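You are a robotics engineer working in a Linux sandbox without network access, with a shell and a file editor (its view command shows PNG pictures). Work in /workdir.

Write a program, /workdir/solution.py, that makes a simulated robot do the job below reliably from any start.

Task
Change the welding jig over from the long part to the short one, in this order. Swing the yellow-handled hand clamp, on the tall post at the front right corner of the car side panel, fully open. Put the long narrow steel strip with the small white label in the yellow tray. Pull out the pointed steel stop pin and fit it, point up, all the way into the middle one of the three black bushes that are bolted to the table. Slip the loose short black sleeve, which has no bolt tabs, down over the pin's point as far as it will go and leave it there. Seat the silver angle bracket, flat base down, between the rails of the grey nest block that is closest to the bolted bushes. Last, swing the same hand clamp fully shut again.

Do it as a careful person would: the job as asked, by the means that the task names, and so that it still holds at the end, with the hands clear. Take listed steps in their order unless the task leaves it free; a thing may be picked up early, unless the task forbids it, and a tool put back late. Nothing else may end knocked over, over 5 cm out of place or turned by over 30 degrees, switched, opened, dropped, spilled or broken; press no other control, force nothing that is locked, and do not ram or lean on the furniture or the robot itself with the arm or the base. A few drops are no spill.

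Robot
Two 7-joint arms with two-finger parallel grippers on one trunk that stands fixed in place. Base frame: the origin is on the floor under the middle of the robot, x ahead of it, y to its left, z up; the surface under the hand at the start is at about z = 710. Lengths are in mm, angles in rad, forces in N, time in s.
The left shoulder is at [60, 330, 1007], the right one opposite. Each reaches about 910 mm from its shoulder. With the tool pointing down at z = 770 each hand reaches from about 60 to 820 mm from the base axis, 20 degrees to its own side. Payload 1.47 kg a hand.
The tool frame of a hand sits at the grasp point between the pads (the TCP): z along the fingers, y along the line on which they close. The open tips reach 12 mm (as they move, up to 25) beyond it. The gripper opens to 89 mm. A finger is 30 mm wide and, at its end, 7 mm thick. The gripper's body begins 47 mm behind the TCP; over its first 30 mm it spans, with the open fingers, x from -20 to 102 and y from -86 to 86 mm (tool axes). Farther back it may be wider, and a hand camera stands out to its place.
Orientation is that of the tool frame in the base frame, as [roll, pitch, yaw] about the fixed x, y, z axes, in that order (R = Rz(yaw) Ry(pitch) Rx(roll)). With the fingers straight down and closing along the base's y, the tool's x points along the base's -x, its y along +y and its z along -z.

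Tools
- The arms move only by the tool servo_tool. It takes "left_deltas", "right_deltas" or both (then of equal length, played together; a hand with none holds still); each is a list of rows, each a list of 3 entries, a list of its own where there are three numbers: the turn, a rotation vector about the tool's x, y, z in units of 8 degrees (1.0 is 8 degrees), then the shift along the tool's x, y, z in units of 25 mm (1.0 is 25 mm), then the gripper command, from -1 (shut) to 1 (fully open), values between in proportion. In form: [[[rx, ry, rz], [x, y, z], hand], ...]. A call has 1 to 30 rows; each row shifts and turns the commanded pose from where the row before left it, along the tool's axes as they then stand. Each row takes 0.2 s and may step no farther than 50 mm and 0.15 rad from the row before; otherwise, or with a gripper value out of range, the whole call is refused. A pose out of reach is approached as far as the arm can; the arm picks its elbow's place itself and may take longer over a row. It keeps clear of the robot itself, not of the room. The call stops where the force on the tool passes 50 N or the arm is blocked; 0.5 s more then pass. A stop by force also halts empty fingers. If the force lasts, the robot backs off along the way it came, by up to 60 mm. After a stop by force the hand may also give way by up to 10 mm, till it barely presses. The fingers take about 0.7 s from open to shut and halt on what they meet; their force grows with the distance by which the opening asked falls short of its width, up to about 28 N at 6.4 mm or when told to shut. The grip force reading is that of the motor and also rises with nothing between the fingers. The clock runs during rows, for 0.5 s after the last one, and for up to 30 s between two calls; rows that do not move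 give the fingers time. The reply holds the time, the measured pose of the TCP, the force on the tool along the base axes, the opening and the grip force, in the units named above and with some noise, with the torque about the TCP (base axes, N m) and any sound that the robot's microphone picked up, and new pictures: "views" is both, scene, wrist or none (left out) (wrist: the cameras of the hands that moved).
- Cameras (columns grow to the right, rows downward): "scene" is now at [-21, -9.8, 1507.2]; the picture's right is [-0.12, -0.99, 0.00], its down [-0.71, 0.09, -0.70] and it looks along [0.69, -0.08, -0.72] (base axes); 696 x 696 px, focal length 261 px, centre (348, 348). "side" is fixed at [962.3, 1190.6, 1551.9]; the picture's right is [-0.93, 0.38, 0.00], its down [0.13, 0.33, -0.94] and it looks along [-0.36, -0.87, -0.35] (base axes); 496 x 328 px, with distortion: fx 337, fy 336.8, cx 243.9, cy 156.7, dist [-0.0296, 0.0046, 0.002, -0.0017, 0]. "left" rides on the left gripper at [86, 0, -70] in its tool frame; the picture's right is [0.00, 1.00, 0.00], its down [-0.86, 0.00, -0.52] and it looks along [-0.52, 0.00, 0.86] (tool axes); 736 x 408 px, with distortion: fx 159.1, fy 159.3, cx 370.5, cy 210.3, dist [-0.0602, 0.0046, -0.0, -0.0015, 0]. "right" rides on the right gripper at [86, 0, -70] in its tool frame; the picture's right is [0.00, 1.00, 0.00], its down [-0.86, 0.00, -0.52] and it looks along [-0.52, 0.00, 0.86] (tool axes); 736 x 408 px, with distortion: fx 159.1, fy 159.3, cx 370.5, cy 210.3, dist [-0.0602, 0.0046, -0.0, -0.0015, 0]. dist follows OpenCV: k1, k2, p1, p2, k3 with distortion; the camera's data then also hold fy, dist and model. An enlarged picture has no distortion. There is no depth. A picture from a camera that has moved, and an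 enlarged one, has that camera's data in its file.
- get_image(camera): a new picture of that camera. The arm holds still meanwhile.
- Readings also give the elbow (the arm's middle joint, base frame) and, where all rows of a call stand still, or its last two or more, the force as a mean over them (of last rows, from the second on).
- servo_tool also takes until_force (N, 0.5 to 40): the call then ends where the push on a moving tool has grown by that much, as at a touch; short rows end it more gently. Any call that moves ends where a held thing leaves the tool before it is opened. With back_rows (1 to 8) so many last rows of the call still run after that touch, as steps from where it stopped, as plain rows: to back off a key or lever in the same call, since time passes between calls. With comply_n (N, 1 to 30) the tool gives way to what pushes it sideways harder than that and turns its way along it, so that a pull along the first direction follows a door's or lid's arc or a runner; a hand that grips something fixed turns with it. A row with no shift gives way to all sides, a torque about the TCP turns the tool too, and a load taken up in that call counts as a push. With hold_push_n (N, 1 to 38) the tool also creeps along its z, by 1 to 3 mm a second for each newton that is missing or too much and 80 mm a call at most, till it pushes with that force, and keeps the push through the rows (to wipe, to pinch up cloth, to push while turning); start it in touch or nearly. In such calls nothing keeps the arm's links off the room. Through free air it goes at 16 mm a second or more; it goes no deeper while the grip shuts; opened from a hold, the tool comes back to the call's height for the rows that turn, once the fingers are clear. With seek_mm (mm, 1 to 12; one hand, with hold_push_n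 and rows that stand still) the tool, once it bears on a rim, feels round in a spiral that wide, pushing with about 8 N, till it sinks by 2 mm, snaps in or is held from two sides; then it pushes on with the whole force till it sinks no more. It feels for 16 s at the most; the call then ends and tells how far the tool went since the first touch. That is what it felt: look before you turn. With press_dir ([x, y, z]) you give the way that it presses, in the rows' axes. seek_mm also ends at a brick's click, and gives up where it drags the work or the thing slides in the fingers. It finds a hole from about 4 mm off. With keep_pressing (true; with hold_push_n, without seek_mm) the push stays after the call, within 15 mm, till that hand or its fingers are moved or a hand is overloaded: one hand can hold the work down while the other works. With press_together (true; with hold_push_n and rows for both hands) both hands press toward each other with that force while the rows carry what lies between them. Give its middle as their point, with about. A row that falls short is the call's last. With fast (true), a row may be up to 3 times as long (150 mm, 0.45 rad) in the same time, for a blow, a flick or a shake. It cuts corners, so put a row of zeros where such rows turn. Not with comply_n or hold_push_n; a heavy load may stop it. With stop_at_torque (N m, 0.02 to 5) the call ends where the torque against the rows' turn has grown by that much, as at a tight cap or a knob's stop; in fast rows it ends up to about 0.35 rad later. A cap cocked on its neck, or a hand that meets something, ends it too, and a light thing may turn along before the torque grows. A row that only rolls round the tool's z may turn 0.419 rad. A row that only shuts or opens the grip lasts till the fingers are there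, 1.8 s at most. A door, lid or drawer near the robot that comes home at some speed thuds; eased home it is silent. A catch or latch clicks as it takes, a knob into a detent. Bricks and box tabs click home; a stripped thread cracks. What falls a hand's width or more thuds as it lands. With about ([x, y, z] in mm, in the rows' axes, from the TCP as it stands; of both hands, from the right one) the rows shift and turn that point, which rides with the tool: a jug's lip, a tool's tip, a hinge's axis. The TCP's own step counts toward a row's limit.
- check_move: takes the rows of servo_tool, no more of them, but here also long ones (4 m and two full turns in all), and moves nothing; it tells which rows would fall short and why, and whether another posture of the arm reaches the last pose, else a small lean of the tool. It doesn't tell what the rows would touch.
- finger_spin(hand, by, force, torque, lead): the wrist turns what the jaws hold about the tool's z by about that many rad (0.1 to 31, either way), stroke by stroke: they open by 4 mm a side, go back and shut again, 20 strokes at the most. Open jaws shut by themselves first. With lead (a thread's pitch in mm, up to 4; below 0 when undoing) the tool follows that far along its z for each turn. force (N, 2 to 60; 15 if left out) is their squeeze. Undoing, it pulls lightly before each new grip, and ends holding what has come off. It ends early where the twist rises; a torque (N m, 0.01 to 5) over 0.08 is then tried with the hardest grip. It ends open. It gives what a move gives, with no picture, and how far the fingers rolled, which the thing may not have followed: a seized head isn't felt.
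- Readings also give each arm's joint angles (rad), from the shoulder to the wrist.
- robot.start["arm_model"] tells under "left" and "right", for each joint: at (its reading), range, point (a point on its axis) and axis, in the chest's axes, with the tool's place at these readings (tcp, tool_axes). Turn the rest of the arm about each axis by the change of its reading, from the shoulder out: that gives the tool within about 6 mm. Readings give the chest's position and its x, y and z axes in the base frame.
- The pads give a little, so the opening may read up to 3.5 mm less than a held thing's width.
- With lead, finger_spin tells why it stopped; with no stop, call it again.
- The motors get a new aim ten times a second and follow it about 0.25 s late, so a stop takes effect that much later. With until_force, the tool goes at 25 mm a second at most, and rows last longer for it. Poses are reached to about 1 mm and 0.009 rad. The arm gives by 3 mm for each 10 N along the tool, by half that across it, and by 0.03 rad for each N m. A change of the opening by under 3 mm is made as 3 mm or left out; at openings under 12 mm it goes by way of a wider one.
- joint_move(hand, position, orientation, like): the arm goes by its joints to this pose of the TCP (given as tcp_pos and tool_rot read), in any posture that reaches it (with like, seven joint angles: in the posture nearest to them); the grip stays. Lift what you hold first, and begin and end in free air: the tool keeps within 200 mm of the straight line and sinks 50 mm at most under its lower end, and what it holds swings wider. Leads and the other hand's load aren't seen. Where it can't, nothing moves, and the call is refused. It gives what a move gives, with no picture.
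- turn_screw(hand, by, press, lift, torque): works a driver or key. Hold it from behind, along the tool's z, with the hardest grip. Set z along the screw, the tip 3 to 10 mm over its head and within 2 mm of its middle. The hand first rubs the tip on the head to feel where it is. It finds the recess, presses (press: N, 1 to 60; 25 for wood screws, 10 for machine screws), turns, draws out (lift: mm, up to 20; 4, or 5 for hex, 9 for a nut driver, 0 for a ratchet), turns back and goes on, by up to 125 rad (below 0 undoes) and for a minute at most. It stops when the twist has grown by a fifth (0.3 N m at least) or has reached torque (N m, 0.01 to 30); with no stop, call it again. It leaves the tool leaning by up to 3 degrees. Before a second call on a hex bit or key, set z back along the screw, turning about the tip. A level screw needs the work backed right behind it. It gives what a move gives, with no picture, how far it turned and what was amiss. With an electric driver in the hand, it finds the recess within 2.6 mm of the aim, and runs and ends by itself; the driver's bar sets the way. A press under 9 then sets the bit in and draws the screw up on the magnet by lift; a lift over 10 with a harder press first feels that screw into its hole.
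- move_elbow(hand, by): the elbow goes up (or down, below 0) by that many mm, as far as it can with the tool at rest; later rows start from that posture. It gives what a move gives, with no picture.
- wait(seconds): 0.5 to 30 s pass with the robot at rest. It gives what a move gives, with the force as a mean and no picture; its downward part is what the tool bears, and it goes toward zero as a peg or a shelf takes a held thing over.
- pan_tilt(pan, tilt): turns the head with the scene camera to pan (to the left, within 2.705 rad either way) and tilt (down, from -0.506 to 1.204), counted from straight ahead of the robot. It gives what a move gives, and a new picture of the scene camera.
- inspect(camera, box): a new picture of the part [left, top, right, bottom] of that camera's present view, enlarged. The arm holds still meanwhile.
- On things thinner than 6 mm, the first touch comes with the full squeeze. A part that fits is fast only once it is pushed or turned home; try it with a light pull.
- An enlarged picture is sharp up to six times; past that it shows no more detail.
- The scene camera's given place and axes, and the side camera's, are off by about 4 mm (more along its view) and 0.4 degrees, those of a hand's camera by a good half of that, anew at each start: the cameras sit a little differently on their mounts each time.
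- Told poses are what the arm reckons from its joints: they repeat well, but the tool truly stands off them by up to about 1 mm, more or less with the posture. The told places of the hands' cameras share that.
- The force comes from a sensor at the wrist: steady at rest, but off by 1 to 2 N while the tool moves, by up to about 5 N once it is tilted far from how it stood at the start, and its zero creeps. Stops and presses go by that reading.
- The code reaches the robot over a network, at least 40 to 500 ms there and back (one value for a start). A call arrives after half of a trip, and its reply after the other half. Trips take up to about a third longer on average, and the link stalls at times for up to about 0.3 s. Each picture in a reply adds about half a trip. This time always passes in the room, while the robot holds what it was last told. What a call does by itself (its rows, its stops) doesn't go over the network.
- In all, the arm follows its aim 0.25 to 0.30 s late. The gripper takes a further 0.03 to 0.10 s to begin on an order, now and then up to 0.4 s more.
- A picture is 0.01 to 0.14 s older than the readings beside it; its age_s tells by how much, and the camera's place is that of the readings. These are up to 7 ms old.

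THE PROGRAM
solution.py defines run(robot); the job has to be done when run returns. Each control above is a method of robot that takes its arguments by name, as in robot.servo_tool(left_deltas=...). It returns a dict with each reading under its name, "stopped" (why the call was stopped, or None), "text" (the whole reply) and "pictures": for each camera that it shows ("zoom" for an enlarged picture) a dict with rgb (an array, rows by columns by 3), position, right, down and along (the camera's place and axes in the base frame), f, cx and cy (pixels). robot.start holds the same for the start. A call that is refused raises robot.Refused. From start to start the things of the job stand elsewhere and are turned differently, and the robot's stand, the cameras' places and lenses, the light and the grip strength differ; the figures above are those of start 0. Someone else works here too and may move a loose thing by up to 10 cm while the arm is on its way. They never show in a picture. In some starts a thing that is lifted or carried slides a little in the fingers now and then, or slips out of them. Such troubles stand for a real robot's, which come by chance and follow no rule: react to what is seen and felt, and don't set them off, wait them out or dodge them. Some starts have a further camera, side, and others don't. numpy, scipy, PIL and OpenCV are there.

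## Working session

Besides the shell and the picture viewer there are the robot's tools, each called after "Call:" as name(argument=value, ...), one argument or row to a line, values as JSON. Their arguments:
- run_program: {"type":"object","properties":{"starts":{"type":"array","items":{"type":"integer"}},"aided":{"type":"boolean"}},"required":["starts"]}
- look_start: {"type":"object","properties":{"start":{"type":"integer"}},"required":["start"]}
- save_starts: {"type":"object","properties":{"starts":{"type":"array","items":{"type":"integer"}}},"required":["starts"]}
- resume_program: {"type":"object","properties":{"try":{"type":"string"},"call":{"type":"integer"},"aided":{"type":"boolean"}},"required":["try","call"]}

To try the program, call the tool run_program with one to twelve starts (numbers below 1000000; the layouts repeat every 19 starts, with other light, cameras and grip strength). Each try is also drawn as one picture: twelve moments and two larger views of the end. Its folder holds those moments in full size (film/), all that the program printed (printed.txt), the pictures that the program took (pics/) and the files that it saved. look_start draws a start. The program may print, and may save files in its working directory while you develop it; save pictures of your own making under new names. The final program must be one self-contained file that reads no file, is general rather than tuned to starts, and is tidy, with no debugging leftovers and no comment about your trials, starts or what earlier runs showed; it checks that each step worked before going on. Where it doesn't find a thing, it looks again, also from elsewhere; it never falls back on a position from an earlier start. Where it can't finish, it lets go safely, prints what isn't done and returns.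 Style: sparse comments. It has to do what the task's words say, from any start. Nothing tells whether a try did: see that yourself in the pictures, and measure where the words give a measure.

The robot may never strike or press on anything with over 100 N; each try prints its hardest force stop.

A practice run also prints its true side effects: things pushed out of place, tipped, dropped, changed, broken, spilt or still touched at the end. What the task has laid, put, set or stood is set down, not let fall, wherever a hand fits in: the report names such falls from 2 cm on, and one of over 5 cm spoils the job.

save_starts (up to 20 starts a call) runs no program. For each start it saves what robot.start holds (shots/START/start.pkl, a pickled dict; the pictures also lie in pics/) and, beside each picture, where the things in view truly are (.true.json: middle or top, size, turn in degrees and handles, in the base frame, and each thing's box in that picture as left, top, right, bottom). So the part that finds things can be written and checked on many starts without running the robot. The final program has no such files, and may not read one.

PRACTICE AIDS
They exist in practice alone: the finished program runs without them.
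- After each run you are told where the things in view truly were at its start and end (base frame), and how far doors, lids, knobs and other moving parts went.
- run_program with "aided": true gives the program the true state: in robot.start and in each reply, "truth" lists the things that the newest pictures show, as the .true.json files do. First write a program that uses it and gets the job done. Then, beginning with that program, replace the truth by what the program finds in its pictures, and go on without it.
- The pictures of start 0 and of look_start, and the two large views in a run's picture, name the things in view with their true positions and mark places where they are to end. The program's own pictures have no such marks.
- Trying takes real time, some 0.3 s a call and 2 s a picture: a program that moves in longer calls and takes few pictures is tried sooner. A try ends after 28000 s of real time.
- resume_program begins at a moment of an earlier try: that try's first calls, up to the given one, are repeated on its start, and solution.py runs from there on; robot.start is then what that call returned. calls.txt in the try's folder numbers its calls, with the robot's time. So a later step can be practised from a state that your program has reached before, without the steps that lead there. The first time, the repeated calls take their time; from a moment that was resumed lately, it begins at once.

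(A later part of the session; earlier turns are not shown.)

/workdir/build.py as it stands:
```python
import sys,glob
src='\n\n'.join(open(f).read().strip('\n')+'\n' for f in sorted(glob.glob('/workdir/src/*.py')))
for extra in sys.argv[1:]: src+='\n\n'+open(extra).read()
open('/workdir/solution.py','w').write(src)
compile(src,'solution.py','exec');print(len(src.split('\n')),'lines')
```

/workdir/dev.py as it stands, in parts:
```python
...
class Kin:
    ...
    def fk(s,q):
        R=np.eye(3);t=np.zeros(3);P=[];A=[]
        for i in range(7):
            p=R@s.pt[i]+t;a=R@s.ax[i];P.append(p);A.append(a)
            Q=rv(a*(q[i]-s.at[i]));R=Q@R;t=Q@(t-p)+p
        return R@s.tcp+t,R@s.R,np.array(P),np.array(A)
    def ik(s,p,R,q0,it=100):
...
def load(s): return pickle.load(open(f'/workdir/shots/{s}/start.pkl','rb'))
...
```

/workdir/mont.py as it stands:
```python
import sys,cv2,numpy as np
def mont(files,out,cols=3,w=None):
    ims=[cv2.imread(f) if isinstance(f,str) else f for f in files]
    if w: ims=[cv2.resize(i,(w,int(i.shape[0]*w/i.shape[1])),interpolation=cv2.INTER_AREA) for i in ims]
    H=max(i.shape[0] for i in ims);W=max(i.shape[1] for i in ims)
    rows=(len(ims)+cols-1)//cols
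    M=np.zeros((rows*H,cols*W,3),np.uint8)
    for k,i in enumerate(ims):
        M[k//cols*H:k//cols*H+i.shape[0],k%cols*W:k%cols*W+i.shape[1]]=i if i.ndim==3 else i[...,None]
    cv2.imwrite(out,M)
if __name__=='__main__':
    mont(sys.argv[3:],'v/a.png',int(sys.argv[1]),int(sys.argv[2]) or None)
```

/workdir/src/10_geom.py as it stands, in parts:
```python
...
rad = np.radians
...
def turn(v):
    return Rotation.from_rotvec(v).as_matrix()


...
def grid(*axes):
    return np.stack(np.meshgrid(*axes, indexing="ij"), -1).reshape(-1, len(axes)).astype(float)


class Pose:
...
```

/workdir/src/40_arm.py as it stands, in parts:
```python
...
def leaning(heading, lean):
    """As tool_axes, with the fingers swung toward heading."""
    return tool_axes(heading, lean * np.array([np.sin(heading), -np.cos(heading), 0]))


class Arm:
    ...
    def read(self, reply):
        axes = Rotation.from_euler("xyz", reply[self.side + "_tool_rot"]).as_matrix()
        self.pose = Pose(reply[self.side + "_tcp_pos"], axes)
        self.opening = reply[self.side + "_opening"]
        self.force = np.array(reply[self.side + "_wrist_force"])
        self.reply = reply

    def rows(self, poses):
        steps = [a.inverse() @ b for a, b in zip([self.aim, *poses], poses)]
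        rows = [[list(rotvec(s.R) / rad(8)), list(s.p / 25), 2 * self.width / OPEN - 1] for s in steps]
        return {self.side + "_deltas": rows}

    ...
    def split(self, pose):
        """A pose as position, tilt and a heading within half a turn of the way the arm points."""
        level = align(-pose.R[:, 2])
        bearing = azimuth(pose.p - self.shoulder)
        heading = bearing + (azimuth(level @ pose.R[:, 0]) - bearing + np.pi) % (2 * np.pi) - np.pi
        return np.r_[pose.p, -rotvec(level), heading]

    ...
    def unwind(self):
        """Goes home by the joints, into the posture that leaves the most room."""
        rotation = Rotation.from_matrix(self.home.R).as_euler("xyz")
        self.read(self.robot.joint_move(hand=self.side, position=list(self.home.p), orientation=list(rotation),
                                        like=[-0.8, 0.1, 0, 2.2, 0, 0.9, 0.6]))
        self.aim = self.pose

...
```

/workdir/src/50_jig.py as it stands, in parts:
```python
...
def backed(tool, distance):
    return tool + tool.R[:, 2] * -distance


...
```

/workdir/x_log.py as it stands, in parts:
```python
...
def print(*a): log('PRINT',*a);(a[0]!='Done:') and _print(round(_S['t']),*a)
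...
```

```bash
cd /workdir && sed -n '8,22p' runs/012_start4/log.txt | cut -c1-330; grep -c . runs/012_start4/log.txt; echo; sed -n '8,24p' runs/012_start12/log.txt | cut -c1-300; grep -A3 "Done: seat" runs/012_start12/log.txt | cut -c1-400; echo; sed -n '/Done: fit/,$p' runs/012_start1/log.txt | cut -c1-200
```

```text
  56.4 #15 clamp 1 [ 750.9 -124.3 1173.8] lean 18.8 yaw 5.1 err [-0.1  0.7 -1.2] now -0.0 001_clamp
  56.4 #16 handle grasp [  0.   0. 150.] [9.9 0.  1.4]
  59.7 #18 clamp 2 [ 750.4 -124.6 1174.2] lean 18.5 yaw 5.0 err [-0.6  0.4 -0.8] now -0.0 002_clamp
  65.2 #21 feel 8 False left [ 0.1 -0.6 -0.4] f [-0.5 -0.4  0.8] tq [0.2 0.6 1.3]
  66.6 #22 grip right 0 -> 27.3 p [ 797.7 -119.8 1316.8] f [-0.4 -0.4  0.8] q [-2.1 -0.7  1.9  1.2  1.   0.3 -0.4]
  79.1 #25 pulled False -62.3 f [15.7  3.1 18.2] open 27.5
  80.9 #26 grip right 89 -> 88.8 p [ 622.  -135.9 1250.6] f [ 0.  -0.2  1.5] q [-2.2 -1.3  1.9  1.4  1.1 -1.5  0.4]
  88.1 #31 PRINT Trouble: the right hand did not get there (out of reach)
 111.4 #40    > right hand would fall short: row 1, 2, 3, 4, 5, 6, 7, 8, 9 (row 1: joint 5, 7 at its end (1 is at the shoulder); short by 76.0 mm and 0.436 rad; another posture of the arm reaches the last pose)
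 111.4 #41    > right hand would fall short: row 1, 2, 3, 4, 5, 6, 7, 8, 9 (row 1: joint 5, 7 at its end (1 is at the shoulder); short by 77.0 mm and 0.436 rad; another posture of the arm reaches the last pose)
 111.4 #42    > right hand would fall short: row 1, 2, 3, 4, 5, 6, 7, 8, 9 (row 1: joint 5, 7 at its end (1 is at the shoulder); short by 78.0 mm and 0.471 rad; another posture of the arm reaches the last pose)
 111.4 #43    > right hand would fall short: row 1, 2, 3, 4, 5, 6, 7, 8, 9 (row 1: joint 5, 7 at its end (1 is at the shoulder); short by 79.0 mm and 0.471 rad; another posture of the arm reaches the last pose)
 111.4 #44    > right hand would fall short: row 1, 2, 3, 4, 5, 6, 7, 8, 9 (row 1: joint 5, 7 at its end (1 is at the shoulder); short by 74.0 mm and 0.384 rad; another posture of the arm reaches the last pose)
 111.4 #45    > right hand would fall short: row 1, 2, 3, 4, 5, 6, 7, 8, 9 (row 1: joint 7 at its end (1 is at the shoulder); short by 86.0 mm and 0.436 rad; another posture of the arm reaches the last pose)
 111.4 #46    > right hand would fall short: row 1, 2, 3, 4, 5, 6, 7, 8, 9 (row 1: joint 5, 7 at its end (1 is at the shoulder); short by 14.0 mm and 0.07 rad; another posture of the arm reaches the last pose)
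66

  58.0 #15 clamp 1 [ 800.9  -75.2 1172.5] lean 19.2 yaw 4.9 err [-0.1 -0.2 -2.5] now -0.0 001_clamp
  58.0 #16 handle grasp [  0.   0. 150.] [9.9 0.  1.4]
  61.8 #18 clamp 2 [ 800.1  -75.9 1173.6] lean 18.6 yaw 4.7 err [-0.9 -0.9 -1.4] now -0.0 002_clamp
  66.8 #20 feel 8 False left [-0.1  0.4 -0.1] f [1.7 0.2 1.7] tq [0.2 3.2 0.4]
  68.3 #21 grip right 0 -> 27.2 p [ 847.5  -70.  1315.9] f [2.7 3.5 2.4] q [ 0.3  0.8  0.1  0.6 -0.8  0.4  0.7]
  80.3 #24 pulled True -59.6 f [1.3 1.2 1.3] open 27.2
  81.7 #25 grip right 89 -> 88.8 p [ 676.1  -86.4 1257.3] f [1.8 0.8 2.5] q [ 0.8  0.6 -0.5  1.7 -2.8  1.9  3. ]
  86.6 #29 PRINT Trouble: the right hand did not get there (out of reach)
 104.3 #38 handle grasp [  0.   0. 150.] [9.9 0.  1.4]
 112.3 #41 clamp 1 [ 800.8  -72.5 1174. ] lean -55.2 yaw 4.8 err [-0.2  2.5 -1. ] now 75.0 003_clamp
 117.3 #43 feel 8 False left [-0.9  0.4 -1.1] f [1.9 0.7 2.2] tq [0.6 0.2 0.5]
 118.8 #44 grip right 0 -> 27.2 p [ 678.9  -84.1 1260.1] f [ 1.  -2.6  2.4] q [ 0.   1.6  1.7  1.  -1.3 -1.2 -1. ]
 121.7 #46 pulled True -57.9 f [ 0.9 -0.5  2.8] open 27.2
 123.1 #47 grip right 89 -> 88.4 p [ 679.   -83.2 1260.2] f [1.9 0.7 2.6] q [ 0.1  1.6  1.7  0.8 -1.4 -1.2 -0.9]
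 134.7 #52 clamp 1 [ 801.3  -73.5 1172.7] lean -55.2 yaw 4.8 err [ 0.3  1.5 -2.3] now 75.0 004_clamp
 134.7 #52 PRINT Done: open the hand clamp
 134.7 #52 plan strip (4.1, 'left', 'w', 2.8, 'lean', 9, 'head', 0, '->', 1, -119)
 294.5 #147 PRINT Done: seat the bracket in the nest
 310.3 #154    > right hand would fall short: row 7, 8, 9 (row 7: the arm is stretched; short by 16.0 mm and 0.105 rad; another posture of the arm reaches the last pose)
 310.3 #155    > right hand would fall short: row 7, 8, 9 (row 7: the arm is stretched; short by 8.0 mm and 0.07 rad; another posture of the arm reaches the last pose)
 310.3 #156    > right hand would fall short: row 2, 3, 7 (row 2: the arm is stretched; short by 96.0 mm and 0.0 rad; another posture of the arm reaches the last pose)

 162.3 #77 PRINT Done: fit the pin into the middle bush
 162.3 #77 plan sleeve (0.6, 'left', 'w', 41, 'lean', 1, 'head', -30, '->', 0, -31)
 176.3 #82 sight sleeve True [0.92] d [1.6 4.6 1.8] [397.9  67.2 709.1] tilt 0.1 yaw -0.0 err [ 1.8  2.2 -0.9] tilt 0 yaw 121.0 014_sleeve
 176.3 #82 plan sleeve (0.0, 'left', 'w', 41, 'lean', 0, 'head', -30, '->', 0, -31)
 177.6 #84 sight sleeve True [0.95] d [ 0.2 -0.1  0.1] [398.   67.1 709.3] tilt 0.2 yaw -0.0 err [ 2.   2.1 -0.7] tilt 0 yaw 121.0 015_sleeve
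 180.8 #86 feel 5 False left [-1.   0.2 -0.2] f [ 0.2 -0.3  0.1] tq [0.3 0.4 0. ]
 182.0 #87 feel 5 False left [-0.9 -0.3  0. ] f [ 0.2 -0.4  0.4] tq [0.7 0.3 0. ]
 183.2 #88 grip left 0 -> 0.0 p [398.8  67.5 742.1] f [ 0.4 -0.4  0.3] q [-0.1  0.4  0.7  2.4 -0.6  0.5  0.6]
 183.2 #88 pick TROUBLE the fingers missed the sleeve
 184.1 #89 grip left 22 -> 22.0 p [398.8  67.5 742.2] f [ 0.4 -0.3  0.4] q [-0.1  0.4  0.7  2.4 -0.6  0.5  0.6]
 185.3 #90 PRINT Trouble: the fingers missed the sleeve
 185.3 #90 plan sleeve (0.0, 'left', 'w', 41, 'lean', 0, 'head', -30, '->', 0, -31)
 186.3 #92 sight sleeve False [0.02, 0.03] d [0. 0. 0.] [398.   67.1 709.3] tilt 0.2 yaw -0.0 err [68.  34.1 -0.7] tilt 0 yaw 132.0 016_sleeve
 186.3 #93 spot sleeve 1 True [331.4  35.  709. ] tilt 0.8 yaw 0.0 err [ 1.2  2.  -1. ] tilt 0 yaw 132.0 017_spot_sleeve
 186.3 #93 plan sleeve (0.1, 'left', 'w', 41, 'lean', 1, 'head', -45, '->', 0, -16)
 189.2 #95 sight sleeve True [0.89] d [ 0.8 -0.4  0.4] [332.2  34.5 709.4] tilt 0.2 yaw -0.0 err [ 2.2  1.6 -0.6] tilt 0 yaw 132.0 018_sleeve
 192.4 #97 feel 5 False left [-0.  -0.  -0.5] f [ 0.5 -0.5  0.3] tq [0.8 0.5 0. ]
 193.6 #98 feel 5 False left [ 0.3  0.1 -0.5] f [ 0.4 -0.3 -0.1] tq [0.4 0.5 0.1]
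 194.8 #99 grip left 0 -> 40.0 p [332.1  34.6 742.8] f [0.6 0.  0.2] q [-0.   0.4  0.8  2.5 -0.6  0.5  0.5]
 196.8 #100 feel 20 False left [ 0.3 -0.4 -0.1] f [ 0.1 -0.5 -2.4] tq [0.8 0.  0. ]
 199.4 #102 in hand sleeve [0.81] d [-0.7  0.1 -0.2] [ 1.   2.2 -0. ] err [ 1.4  3.4 -1.4] tilt 0 yaw 163.0
 199.4 #102 sight bush True [0.77] d [-0.3  4.8 -1.3] [530.8 103.5 707.6] tilt 0.4 yaw 0.2 err [ 0.8  3.5 -2.4] 019_bush
 200.7 #104 in hand sleeve [0.81] d [ 0. -0. -0.] [-0.3  0.2  0. ] err [ 1.4  2.5 -0.6] tilt 3 yaw 164.0
 200.7 #104 sight bush True [0.75] d [-0.5 -0.3  0.3] [530.3 103.1 707.9] tilt 0.8 yaw 0.3 err [ 0.3  3.1 -2.1] 020_bush
 203.0 #106 settle [-0.1  0.6 -0.5] [-0.1 -0.   0.2]
 205.6 #107 feel 8 True left [  0.1   0.5 -34. ] f [ 0.2  0.  -1.8] tq [0.5 0.6 0. ]
 206.8 #108 grip left 63 -> 63.7 p [533.2 102.7 807.1] f [ 0.4 -0.3  0.1] q [-0.3  0.6  0.8  1.9 -0.5  0.9  0.5]
 209.3 #111 sight sleeve True [0.97] d [-0.1 -0.3  0.2] [531.1 102.7 774. ] tilt 3.2 yaw 30.1 err [ 2.   2.6 -1. ] tilt 3 yaw 164.0 021_sleeve
 209.3 #111 PRINT Done: slip the sleeve over the pin
 209.3 #111 plan bracket None
 209.3 #111 plan bracket None
 213.1 #113 sight bracket False [0.09, 0.09] d [0. 0. 0.] [597.3 340.5 708.2] tilt 0.4 yaw 98.2 err [170.1 171.6  -1.8] tilt 0 yaw 79.0 022_bracket
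 213.1 #114 spot bracket 1 True [545.7 673.2 736.4] tilt 1.4 yaw -158.1 err [119.2 504.1  26.4] tilt 0 yaw 79.0 023_spot_bracket
 213.1 #114 plan bracket (3.0, 'left', 'w', 2.9, 'lean', 9, 'head', 22, '->', 9, -90)
 224.6 #117 sight bracket False [0.13, 0.29] d [0. 0. 0.] [545.7 673.2 736.4] tilt 1.4 yaw -158.1 err [119.2 504.1  26.4] tilt 0 yaw 79.0 024_bracket
 224.6 #118 spot bracket 1 True [349.7 125.7 710.1] tilt 0.1 yaw -15.5 err [-77.3 -43.2   0.1] tilt 0 yaw 79.0 025_spot_bracket
 224.6 #118 plan bracket (2.0, 'left', 'w', 2.9, 'lean', 0, 'head', -15, '->', 1, 90)
 235.9 #121 sight bracket False [0.07, 0.03] d [0. 0. 0.] [349.7 125.7 710.1] tilt 0.1 yaw -15.5 err [-77.3 -43.2   0.1] tilt 0 yaw 79.0 026_bracket
 235.9 #122 spot bracket 1 True [428.5 170.2 710.5] tilt 0.1 yaw 79.2 err [1.3 1.2 0.5] tilt 0 yaw 79.0 027_spot_bracket
 235.9 #122 plan bracket (2.5, 'left', 'w', 2.9, 'lean', 0, 'head', -101, '->', 1, -90)
 245.5 #124 sight bracket True [0.84] d [-1.4 -1.   2.3] [427.  169.2 712.8] tilt 1.5 yaw 79.4 err [0.1 0.7 2.8] tilt 0 yaw 79.0 028_bracket
 248.9 #126 feel 5 False left [-0.5 -0.3  0.9] f [ 0.4 -0.2  0.3] tq [ 0.3  0.5 -0.1]
 250.1 #127 feel 5 False left [-0.2 -0.1  1.3] f [ 0.3 -0.3  0.2] tq [ 0.4  0.3 -0.1]
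 251.2 #128 grip left 0 -> 2.9 p [404.8 174.5 751.2] f [ 0.5 -0.4  0.1] q [-0.4  0.2  0.7  2.6 -0.3  0.4 -1.1]
 253.4 #129 feel 20 False left [-0.   0.   0.7] f [ 0.4 -0.4 -1.2] tq [ 0.6  0.9 -0.2]
 255.8 #131 in hand bracket [0.84] d [-1.7 -0.1  2.9] [ 0. -1.  0.] err [-1.   2.8  0.1] tilt 3 yaw 90.0
 255.8 #131 sight nest True [0.8] d [ 0.2  3.8 -0.2] [548.9 342.2 739.4] tilt 1.0 yaw -89.5 err [-1.1  2.2 -0.6] 029_nest
 257.3 #133 in hand bracket [0.79] d [-0.1 -0.2  0.2] [-0.3 -0.2 -0. ] err [-0.5  2.9 -1. ] tilt 1 yaw 90.0
 257.3 #133 sight nest True [0.79] d [ 0.5  0.3 -0.2] [549.3 342.6 739.3] tilt 0.7 yaw -89.5 err [-0.7  2.6 -0.7] 030_nest
 259.9 #135 settle [-0.3 -0.1  0.2] [ 0.4 -0.1  0.2]
 262.0 #136 feel 8 True left [ -1.   -0.4 -32.8] f [ 0.1 -0.1  0.1] tq [ 0.9  0.5 -0.1]
 263.0 #137 grip left 25 -> 24.8 p [526.2 342.1 781.1] f [ 0.1 -0.3  0.4] q [-0.7  0.4  0.6  2.3 -0.3  0.6 -1.4]
 265.5 #140 sight bracket True [0.89] d [ 0.  -1.3  1.5] [550.  341.4 741.4] tilt 1.1 yaw 90.1 err [-0.2  1.7  1.4] tilt 0 yaw 90.0 031_bracket
 265.5 #140 PRINT Done: seat the bracket in the nest
 282.9 #147    > right hand would fall short: row 8, 9 (row 8: joint 1 at its end (1 is at the shoulder); short by 36.0 mm and 0.244 rad; another posture of the arm reaches the last pose)
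 282.9 #148    > right hand would fall short: row 8, 9 (row 8: joint 1 at its end (1 is at the shoulder); short by 23.0 mm and 0.192 rad; another posture of the arm reaches the last pose)
 282.9 #149    > right hand would fall short: row 8 (row 8: joint 1 at its end (1 is at the shoulder); short by 21.0 mm and 0.14 rad; another posture of the arm reaches the last pose)
 282.9 #150    > right hand would fall short: row 8 (row 8: joint 1 at its end (1 is at the shoulder); short by 11.0 mm and 0.087 rad; another posture of the arm reaches the last pose)
 282.9 #151    > right hand would fall short: row 7, 8, 9 (row 7: joint 1 at its end (1 is at the shoulder); short by 12.0 mm and 0.087 rad; another posture of the arm reaches the last pose)
 282.9 #152    > right hand would fall short: row 7, 8, 9 (row 7: joint 1 at its end (1 is at the shoulder); short by 4.0 mm and 0.035 rad; another posture of the arm reaches the last pose)
 282.9 #153    > right hand would fall short: row 8 (row 8: joint 1 at its end (1 is at the shoulder); short by 8.0 mm and 0.052 rad; another posture of the arm reaches the last pose)
 282.9 #154 handle grasp [  0.   0. 128.] [9.3 3.4 1.4]
 289.1 #156 clamp 1 [ 701.6  -75.  1174.4] lean -56.1 yaw 5.1 err [ 0.6  0.  -0.6] now 74.8 032_clamp
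 293.4 #158 feel 8 False left [-0.3  0.   0.7] f [ 2.   1.9 -1.7] tq [ 3.4 -4.   0.1]
 294.8 #159 grip right 0 -> 27.4 p [ 596.1  -84.7 1245.5] f [ 1.8  2.1 -1.5] q [ 2.7 -1.6 -1.5  1.8 -1.3 -1.  -1.2]
 303.2 #161    > heard: click
 307.4 #162 pulled True 19.8 f [ 2.3  0.8 -0.7] open 27.4
 308.6 #163 grip right 89 -> 88.9 p [ 743.2  -72.8 1294.3] f [ 1.6  0.1 -0.6] q [ 3.  -0.8 -1.5  0.8  1.6 -0.8 -2.6]
 313.3 #167 PRINT Trouble: the right hand did not get there (out of reach)
 333.4 #173 handle grasp [  0.   0. 150.] [9.9 0.  1.4]
 337.7 #176 clamp 1 [ 701.2  -75.7 1174.3] lean 18.5 yaw 5.1 err [ 0.2 -0.7 -0.7] now -0.0 033_clamp
 341.9 #178 feel 8 False left [ 0.8 -0.1  0.6] f [ 1.9  0.1 -0.4] tq [ 0.2 -0.5  0.1]
 343.3 #179 grip right 0 -> 27.4 p [ 747.7  -71.8 1316. ] f [ 1.6 -0.3 -1. ] q [-1.8 -0.9  1.6  1.3  1.2  0.4 -0.3]
 345.8 #181 pulled True 21.1 f [ 1.4  0.1 -1.1] open 27.4
 347.0 #182 grip right 89 -> 88.9 p [ 749.1  -71.7 1316. ] f [ 1.3 -0.2 -1.2] q [-1.8 -0.9  1.5  1.3  1.2  0.4 -0.3]
 357.1 #187 clamp 1 [ 700.9  -75.6 1173.7] lean 18.9 yaw 5.2 err [-0.1 -0.6 -1.3] now -0.0 034_clamp
 357.1 #187 PRINT Done: shut the hand clamp
```

```bash
cd /workdir && cat > x_e2.py <<'E'
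def run(robot):
    a=Arm(robot,'right');a.unwind();np.set_printoptions(precision=1,suppress=True,linewidth=200)
    def jump(p,like):
        a.read(robot.joint_move(hand=a.side,position=list(p.p),orientation=list(Rotation.from_matrix(p.R).as_euler('xyz')),like=like));a.aim=a.pose
    for off in [(0,0),(0,50),(0,-50),(50,-50),(100,0),(100,50),(-50,0)]:
        level=Pose([701+off[0],-75+off[1],1175],turn(rad(5)*Z))
        for l0,l1,like in [(19,-56,[-1.8,-.7,1.6,1.5,1.2,.4,-.3]),(-56,19,[-1.9,-1.3,1.7,1.7,1.3,-1.3,.5])]:
            tool=Pose(150*Z,leaning(0,rad(90)))
            st=backed(level@Pose(R=turn(rad(l0)*Y))@tool,100)+level.R@[-20,-160,0]
            try: jump(st,like)
            except robot.Refused as e: print(off,l0,'refused',e);continue
            out=''
            for tw,tip,r in grid([0,20],[80,90,100],[150]):
                tool=Pose(r*Z,leaning(rad(tw),rad(tip)))
                arc=[level@Pose(R=turn(x*Y))@tool for x in np.linspace(rad(l0),rad(l1+np.sign(l1)*4),7)]
                t=robot.check_move(**a.rows([backed(arc[0],100),backed(arc[0],-5),*arc,backed(arc[-1],100),backed(arc[-1],100)+level.R@[-20,-160,0]]))['text']
                out+=' ok' if 'fall short' not in t else ' ['+t.split('fall short: row ')[1].split(';')[0].replace(' at its end (1 is at the shoulder)','').replace('the arm is ','').replace(', ',',')[:34]+']'
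            print(off,l0,np.array(a.reply['right_joint angles']),out)
            a.unwind()
E
python3 build.py x_e2.py
```

```text
1323 lines
```

Call:
run_program(
  starts=[12],
  aided=true,
)

```text
start 12: the program ran to its end; ended at 63 s after 64 calls; force stops 0; side effects: none; picture: runs/013_start12/film.png
truly, at the start (base frame, mm): front right hand clamp middle [873.0, -68.0, 1195.0], turned to -0.0 degrees (shut 0.0, open 75.0); test coupon middle [655.0, 323.0, 760.0], turned -90.0 degrees; pin tray middle [428.0, -231.0, 727.0], turned 62.0 degrees; locating pin middle [630.0, -280.0, 750.0], turned -90.0 degrees; middle pin bush top [630.0, 100.0, 710.0], turned -90.0 degrees; spare bush middle [485.0, 66.0, 725.0], turned 105.0 degrees; gusset bracket middle [499.0, 222.0, 728.0], turned -76.0 degrees; right bracket nest top [650.0, 340.0, 740.0], turned -90.0 degrees
truly, at the end (base frame, mm): front right hand clamp middle [873.0, -68.0, 1195.0], turned to -0.0 degrees (shut 0.0, open 75.0); test coupon middle [655.0, 323.0, 760.0], turned -90.0 degrees; pin tray middle [428.0, -231.0, 727.0], turned 62.0 degrees; locating pin middle [630.0, -280.0, 750.0], turned -90.0 degrees; middle pin bush top [630.0, 100.0, 710.0], turned -90.0 degrees; spare bush middle [485.0, 66.0, 725.0], turned 105.0 degrees; gusset bracket middle [499.0, 222.0, 728.0], turned -76.0 degrees; right bracket nest top [650.0, 340.0, 740.0], turned -90.0 degrees
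truly, parts that move: front right hand clamp turns from 0 (shut) to 75 (open) degrees: -0 at the start, -0 to -0 on the way, -0 at the end
(0, 0) 19 [-1.2 -0.5  1.   1.8  1.   0.5 -0.6]  ok ok ok ok ok ok
(0, 0) -56 refused it found no way there; nothing moved
(0, 50) 19 [-1.1 -0.5  1.1  1.8  0.7  0.4 -0.3]  ok ok ok ok ok ok
(0, 50) -56 refused it found no way there; nothing moved
(0, -50) 19 [-1.1 -0.5  1.   1.8  1.   0.5 -0.7]  ok ok ok ok ok ok
(0, -50) -56 refused it found no way there; nothing moved
(50, -50) 19 [-1.5 -0.4  1.3  1.6  1.   0.5 -0.7]  ok ok ok ok ok ok
(50, -50) -56 refused it found no way there; nothing moved
(100, 0) 19 [-1.9 -0.6  1.6  1.4  1.1  0.5 -0.5]  [2,3,4 (row 2: stretched] [2,3 (row 2: stretched] ok [2,3,9,10 (row 2: stretched] [2,3,9,10,11 (row 2: stretched] [9,10,11 (row 9: joint 5,7]
(100, 0) -56 refused it found no way there; nothing moved
(100, 50) 19 [-1.9 -0.6  1.6  1.3  1.1  0.6 -0.4]  [1,2,3,4 (row 1: stretched] [2,3,4 (row 2: stretched] [2,3 (row 2: stretched] [2,3,4,6,8,9,10,11 (row 2: stretche] [2,3,8,9,10,11 (row 2: stretched] [2,3,7,8,9,10,11 (row 2: stretched]
(100, 50) -56 refused it found no way there; nothing moved
(-50, 0) 19 [-1.  -0.6  0.8  1.9  1.   0.5 -0.6]  ok ok ok ok ok ok
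(-50, 0) -56 refused it found no way there; nothing moved
```

```bash
cd /workdir && cat > x_e2.py <<'E'
def run(robot):
    a=Arm(robot,'right');a.unwind();np.set_printoptions(precision=1,suppress=True,linewidth=200)
    def jump(p,like):
        a.read(robot.joint_move(hand=a.side,position=list(p.p),orientation=list(Rotation.from_matrix(p.R).as_euler('xyz')),like=like));a.aim=a.pose
    def tool(level,x,r,ls,lo,tw=0):
        return level@Pose(turn(rad(x)*Y)@(r*Z),leaning(rad(tw),rad(np.interp(x,[-56,19],[lo,ls]))))
    for off in [(0,0),(0,50),(50,-50),(100,0),(100,50),(-50,0)]:
        level=Pose([701+off[0],-75+off[1],1175],turn(rad(5)*Z))
        for l0,l1 in [(19,-56),(-56,19)]:
            st=backed(tool(level,l0,150,85,105),100)+level.R@[0,-150,0]
            try: jump(st,[-1.5,-.6,1.3,1.6,1,.3,-.5])
            except robot.Refused as e: print(off,l0,'refused',e);continue
            out=''
            for c in [(150,85,105),(150,85,120),(140,90,115),(130,92,128),(140,90,115,15)]:
                arc=[tool(level,x,*c) for x in np.linspace(l0,l1+np.sign(l1)*4,7)]
                t=robot.check_move(**a.rows([backed(arc[0],100),backed(arc[0],-5),*arc,backed(arc[-1],100),backed(arc[-1],100)+level.R@[0,-150,0]]))['text']
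                out+=' ok' if 'fall short' not in t else ' ['+t.split('fall short: row ')[1].split(';')[0].replace(' at its end (1 is at the shoulder)','').replace('the arm is ','').replace(', ',',')[:34]+']'
            print(off,l0,np.array(a.reply['right_joint angles']),out)
            a.unwind()
E
python3 build.py x_e2.py
```

```text
1323 lines
```

Call:
run_program(
  starts=[12],
  aided=true,
)

```text
start 12: the program ran to its end; ended at 118 s after 85 calls; force stops 0; side effects: none; picture: runs/014_start12/film.png
truly, at the start (base frame, mm): front right hand clamp middle [873.0, -68.0, 1195.0], turned to -0.0 degrees (shut 0.0, open 75.0); test coupon middle [655.0, 323.0, 760.0], turned -90.0 degrees; pin tray middle [428.0, -231.0, 727.0], turned 62.0 degrees; locating pin middle [630.0, -280.0, 750.0], turned -90.0 degrees; middle pin bush top [630.0, 100.0, 710.0], turned -90.0 degrees; spare bush middle [485.0, 66.0, 725.0], turned 105.0 degrees; gusset bracket middle [499.0, 222.0, 728.0], turned -76.0 degrees; right bracket nest top [650.0, 340.0, 740.0], turned -90.0 degrees
truly, at the end (base frame, mm): front right hand clamp middle [873.0, -68.0, 1195.0], turned to -0.0 degrees (shut 0.0, open 75.0); test coupon middle [655.0, 323.0, 760.0], turned -90.0 degrees; pin tray middle [428.0, -231.0, 727.0], turned 62.0 degrees; locating pin middle [630.0, -280.0, 750.0], turned -90.0 degrees; middle pin bush top [630.0, 100.0, 710.0], turned -90.0 degrees; spare bush middle [485.0, 66.0, 725.0], turned 105.0 degrees; gusset bracket middle [499.0, 222.0, 728.0], turned -76.0 degrees; right bracket nest top [650.0, 340.0, 740.0], turned -90.0 degrees
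truly, parts that move: front right hand clamp turns from 0 (shut) to 75 (open) degrees: -0 at the start, -0 to -0 on the way, -0 at the end
(0, 0) 19 [-1.2 -0.4  1.2  1.8  1.7  0.1 -1.3]  ok ok ok [8,9,10,11 (row 8: joint 2,5] [9,10,11 (row 9: joint 2,5]
(0, 0) -56 [ 0.7 -0.8 -0.4  2.6 -2.7  0.7  2.4]  ok ok ok ok ok
(0, 50) 19 [-1.1 -0.3  1.4  1.8  1.2 -0.2 -0.9]  ok ok ok ok ok
(0, 50) -56 [ 0.8 -0.8 -0.3  2.6 -2.6  0.8  2.4]  ok ok ok ok ok
(50, -50) 19 [-0.8  0.   1.   1.7  1.  -0.2 -1. ]  ok ok ok ok ok
(50, -50) -56 [-0.8 -0.8  0.7  2.5  2.9  0.7 -2.4]  ok [1,2 (row 1: joint 2,5] ok [1,2,3,4 (row 1: joint 2,5] [1,2,3 (row 1: joint 5]
(100, 0) 19 [-2.2 -0.3  2.3  1.5  1.3 -0.1 -1.1]  ok ok ok ok [8,9,10,11 (row 8: joint 5]
(100, 0) -56 [-1.  -0.8  1.   2.3  3.1  0.6 -2.4]  ok [1,2 (row 1: joint 2,5] ok [1,2,3 (row 1: joint 2,5] [1,2,3 (row 1: joint 2,5]
(100, 50) 19 [-2.  -0.5  2.1  1.4  1.1 -0.  -0.8]  [2,3 (row 2: stretched] [2,3 (row 2: stretched] ok ok ok
(100, 50) -56 [ 0.7 -0.4 -0.3  2.3 -2.8  0.7  2.7]  [9 (row 9: stretched] [9 (row 9: stretched] ok ok ok
(-50, 0) 19 [-0.9 -0.6  1.   2.   1.7  0.1 -1.2]  ok ok [10,11 (row 10: the arm would meet ] [9,10,11 (row 9: joint 2,5] [10,11 (row 10: the arm would meet ]
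(-50, 0) -56 [-0.1 -1.   0.3  2.7 -3.   0.4 -3.1]  ok ok ok ok [8,9,10,11 (row 8: joint 5,7]
```

```bash
cd /workdir && cat > t7.py <<'E'
from devv import *
from dev import Kin,load
K=Kin(load(0),'right');rng=np.random.default_rng(0)
def tool(level,x,r,ls,lo,tw=0):
    return level@Pose(turn(rad(x)*Y)@(r*Z),leaning(rad(tw),rad(np.interp(x,[-56,19],[lo,ls]))))
level=Pose([701,-75,1175],turn(rad(5)*Z))
for name,p in [('openstage',backed(tool(level,-56,150,85,105),100)+level.R@[0,-150,0]),('open',tool(level,-56,150,85,105)),('shut',tool(level,19,150,85,105))]:
    S=[]
    for k in range(150):
        q,e=K.ik(p.p,p.R,rng.uniform(K.rng[:,0],K.rng[:,1])*.6)
        if e<.5:
            el=K.fk(q)[2][3];S.append((min((q-K.rng[:,0]).min(),(K.rng[:,1]-q).min()),q,el))
    print(name,p.p)
    for m,q,el in sorted(S,key=lambda s:s[2][1]):
        if m>.5 and el[2]>1050 and q[0]<.9: print(round(m,2),q.round(1),el.round())
E
python3 t7.py | awk 'NR%2==1 || /open|shut/' | head -70
```

```text
openstage [ 493.97 -243.69 1233.  ]
open [ 577.12  -85.84 1258.88]
0.59 [ 0.6 -0.3 -0.   2.2 -2.4  0.8  2.5] [  39. -348. 1303.]
0.54 [ 0.4 -0.3  0.1  2.2 -2.4  0.8  2.5] [  31. -334. 1303.]
0.51 [ 0.4  0.1  0.3  2.2  0.7 -1.2 -0.6] [ 127. -282. 1293.]
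0.52 [ 0.7  0.1  0.1  2.2  0.7 -1.1 -0.5] [ 122. -276. 1293.]
0.54 [ 0.9  0.1 -0.2  2.2  0.7 -1.1 -0.5] [ 118. -272. 1293.]
0.65 [-1.3 -0.2  1.9  2.2  0.7 -1.  -0.3] [  82. -231. 1287.]
0.74 [-1.2 -0.4  1.7  2.2  0.7 -0.9 -0.1] [  60. -201. 1275.]
0.84 [-1.1 -0.6  1.5  2.3  0.6 -0.8  0.1] [  38. -164. 1253.]
0.85 [-1.1 -0.8  1.4  2.3  0.4 -0.7  0.4] [  22. -125. 1219.]
0.82 [-1.2 -1.   1.3  2.3  0.3 -0.7  0.7] [  16.  -96. 1186.]
0.77 [-1.3 -1.3  1.1  2.3 -0.2 -0.7  1.3] [  28.  -56. 1118.]
0.58 [-1.4 -1.4  1.   2.3 -0.4 -0.7  1.7] [  53.  -39. 1070.]
shut [ 749.65  -70.74 1316.83]
1.2 [-0.4  0.5  1.2  1.4 -1.9  0.6  1.4] [ 222. -354. 1255.]
1.23 [-0.4  0.5  1.1  1.4 -1.8  0.6  1.4] [ 218. -348. 1258.]
1.33 [-0.3  0.4  0.9  1.3 -1.7  0.5  1.5] [ 206. -330. 1266.]
1.39 [-0.   0.3  0.5  1.3 -1.6  0.4  1.5] [ 195. -308. 1271.]
1.39 [ 0.1  0.3  0.3  1.3 -1.5  0.3  1.5] [ 191. -300. 1272.]
1.4 [ 0.3  0.3  0.1  1.3 -1.5  0.3  1.5] [ 186. -289. 1273.]
1.4 [ 0.3  0.3  0.   1.3 -1.5  0.3  1.5] [ 185. -287. 1273.]
1.4 [ 0.5  0.3 -0.2  1.3 -1.4  0.2  1.5] [ 181. -274. 1273.]
1.41 [ 0.7  0.3 -0.4  1.4 -1.3  0.2  1.4] [ 178. -265. 1272.]
1.42 [ 0.8  0.3 -0.6  1.4 -1.2  0.1  1.4] [ 175. -255. 1271.]
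0.82 [-2.1 -0.4  2.2  1.4 -1.   0.   1.3] [ 168. -232. 1266.]
0.96 [-2.  -0.4  2.1  1.4 -0.7 -0.   1.1] [ 164. -218. 1262.]
1.01 [-2.  -0.5  2.   1.5 -0.6 -0.   1. ] [ 162. -210. 1259.]
1.06 [-1.9 -0.5  2.   1.5 -0.4 -0.   0.8] [ 159. -200. 1256.]
1.09 [-1.9 -0.5  2.   1.5 -0.1 -0.1  0.6] [ 157. -190. 1251.]
1.1 [-1.9 -0.5  2.   1.5  0.  -0.1  0.5] [ 156. -187. 1249.]
1.1 [-1.9 -0.5  2.   1.5  0.1 -0.1  0.4] [ 156. -183. 1247.]
1.1 [-1.9 -0.6  2.   1.5  0.2 -0.   0.3] [ 156. -181. 1246.]
1.11 [-1.9 -0.6  1.9  1.5  0.3 -0.   0.2] [ 156. -176. 1243.]
1.11 [-1.9 -0.6  1.9  1.5  0.4 -0.   0.2] [ 156. -174. 1241.]
1.13 [-1.8 -0.6  1.9  1.5  0.6 -0.  -0. ] [ 156. -164. 1234.]
1.25 [-1.8 -0.7  1.8  1.4  1.1  0.1 -0.3] [ 157. -139. 1214.]
1.19 [-1.8 -0.8  1.7  1.4  1.3  0.2 -0.4] [ 158. -125. 1199.]
1.16 [-1.8 -0.9  1.7  1.4  1.3  0.2 -0.5] [ 159. -120. 1193.]
0.86 [-1.8 -1.2  1.3  1.3  1.7  0.5 -0.5] [ 174.  -86. 1135.]
0.79 [-1.8 -1.2  1.2  1.4  1.8  0.5 -0.5] [ 179.  -82. 1120.]
0.65 [-1.9 -1.4  1.1  1.4  1.9  0.7 -0.4] [ 195.  -78. 1089.]
```

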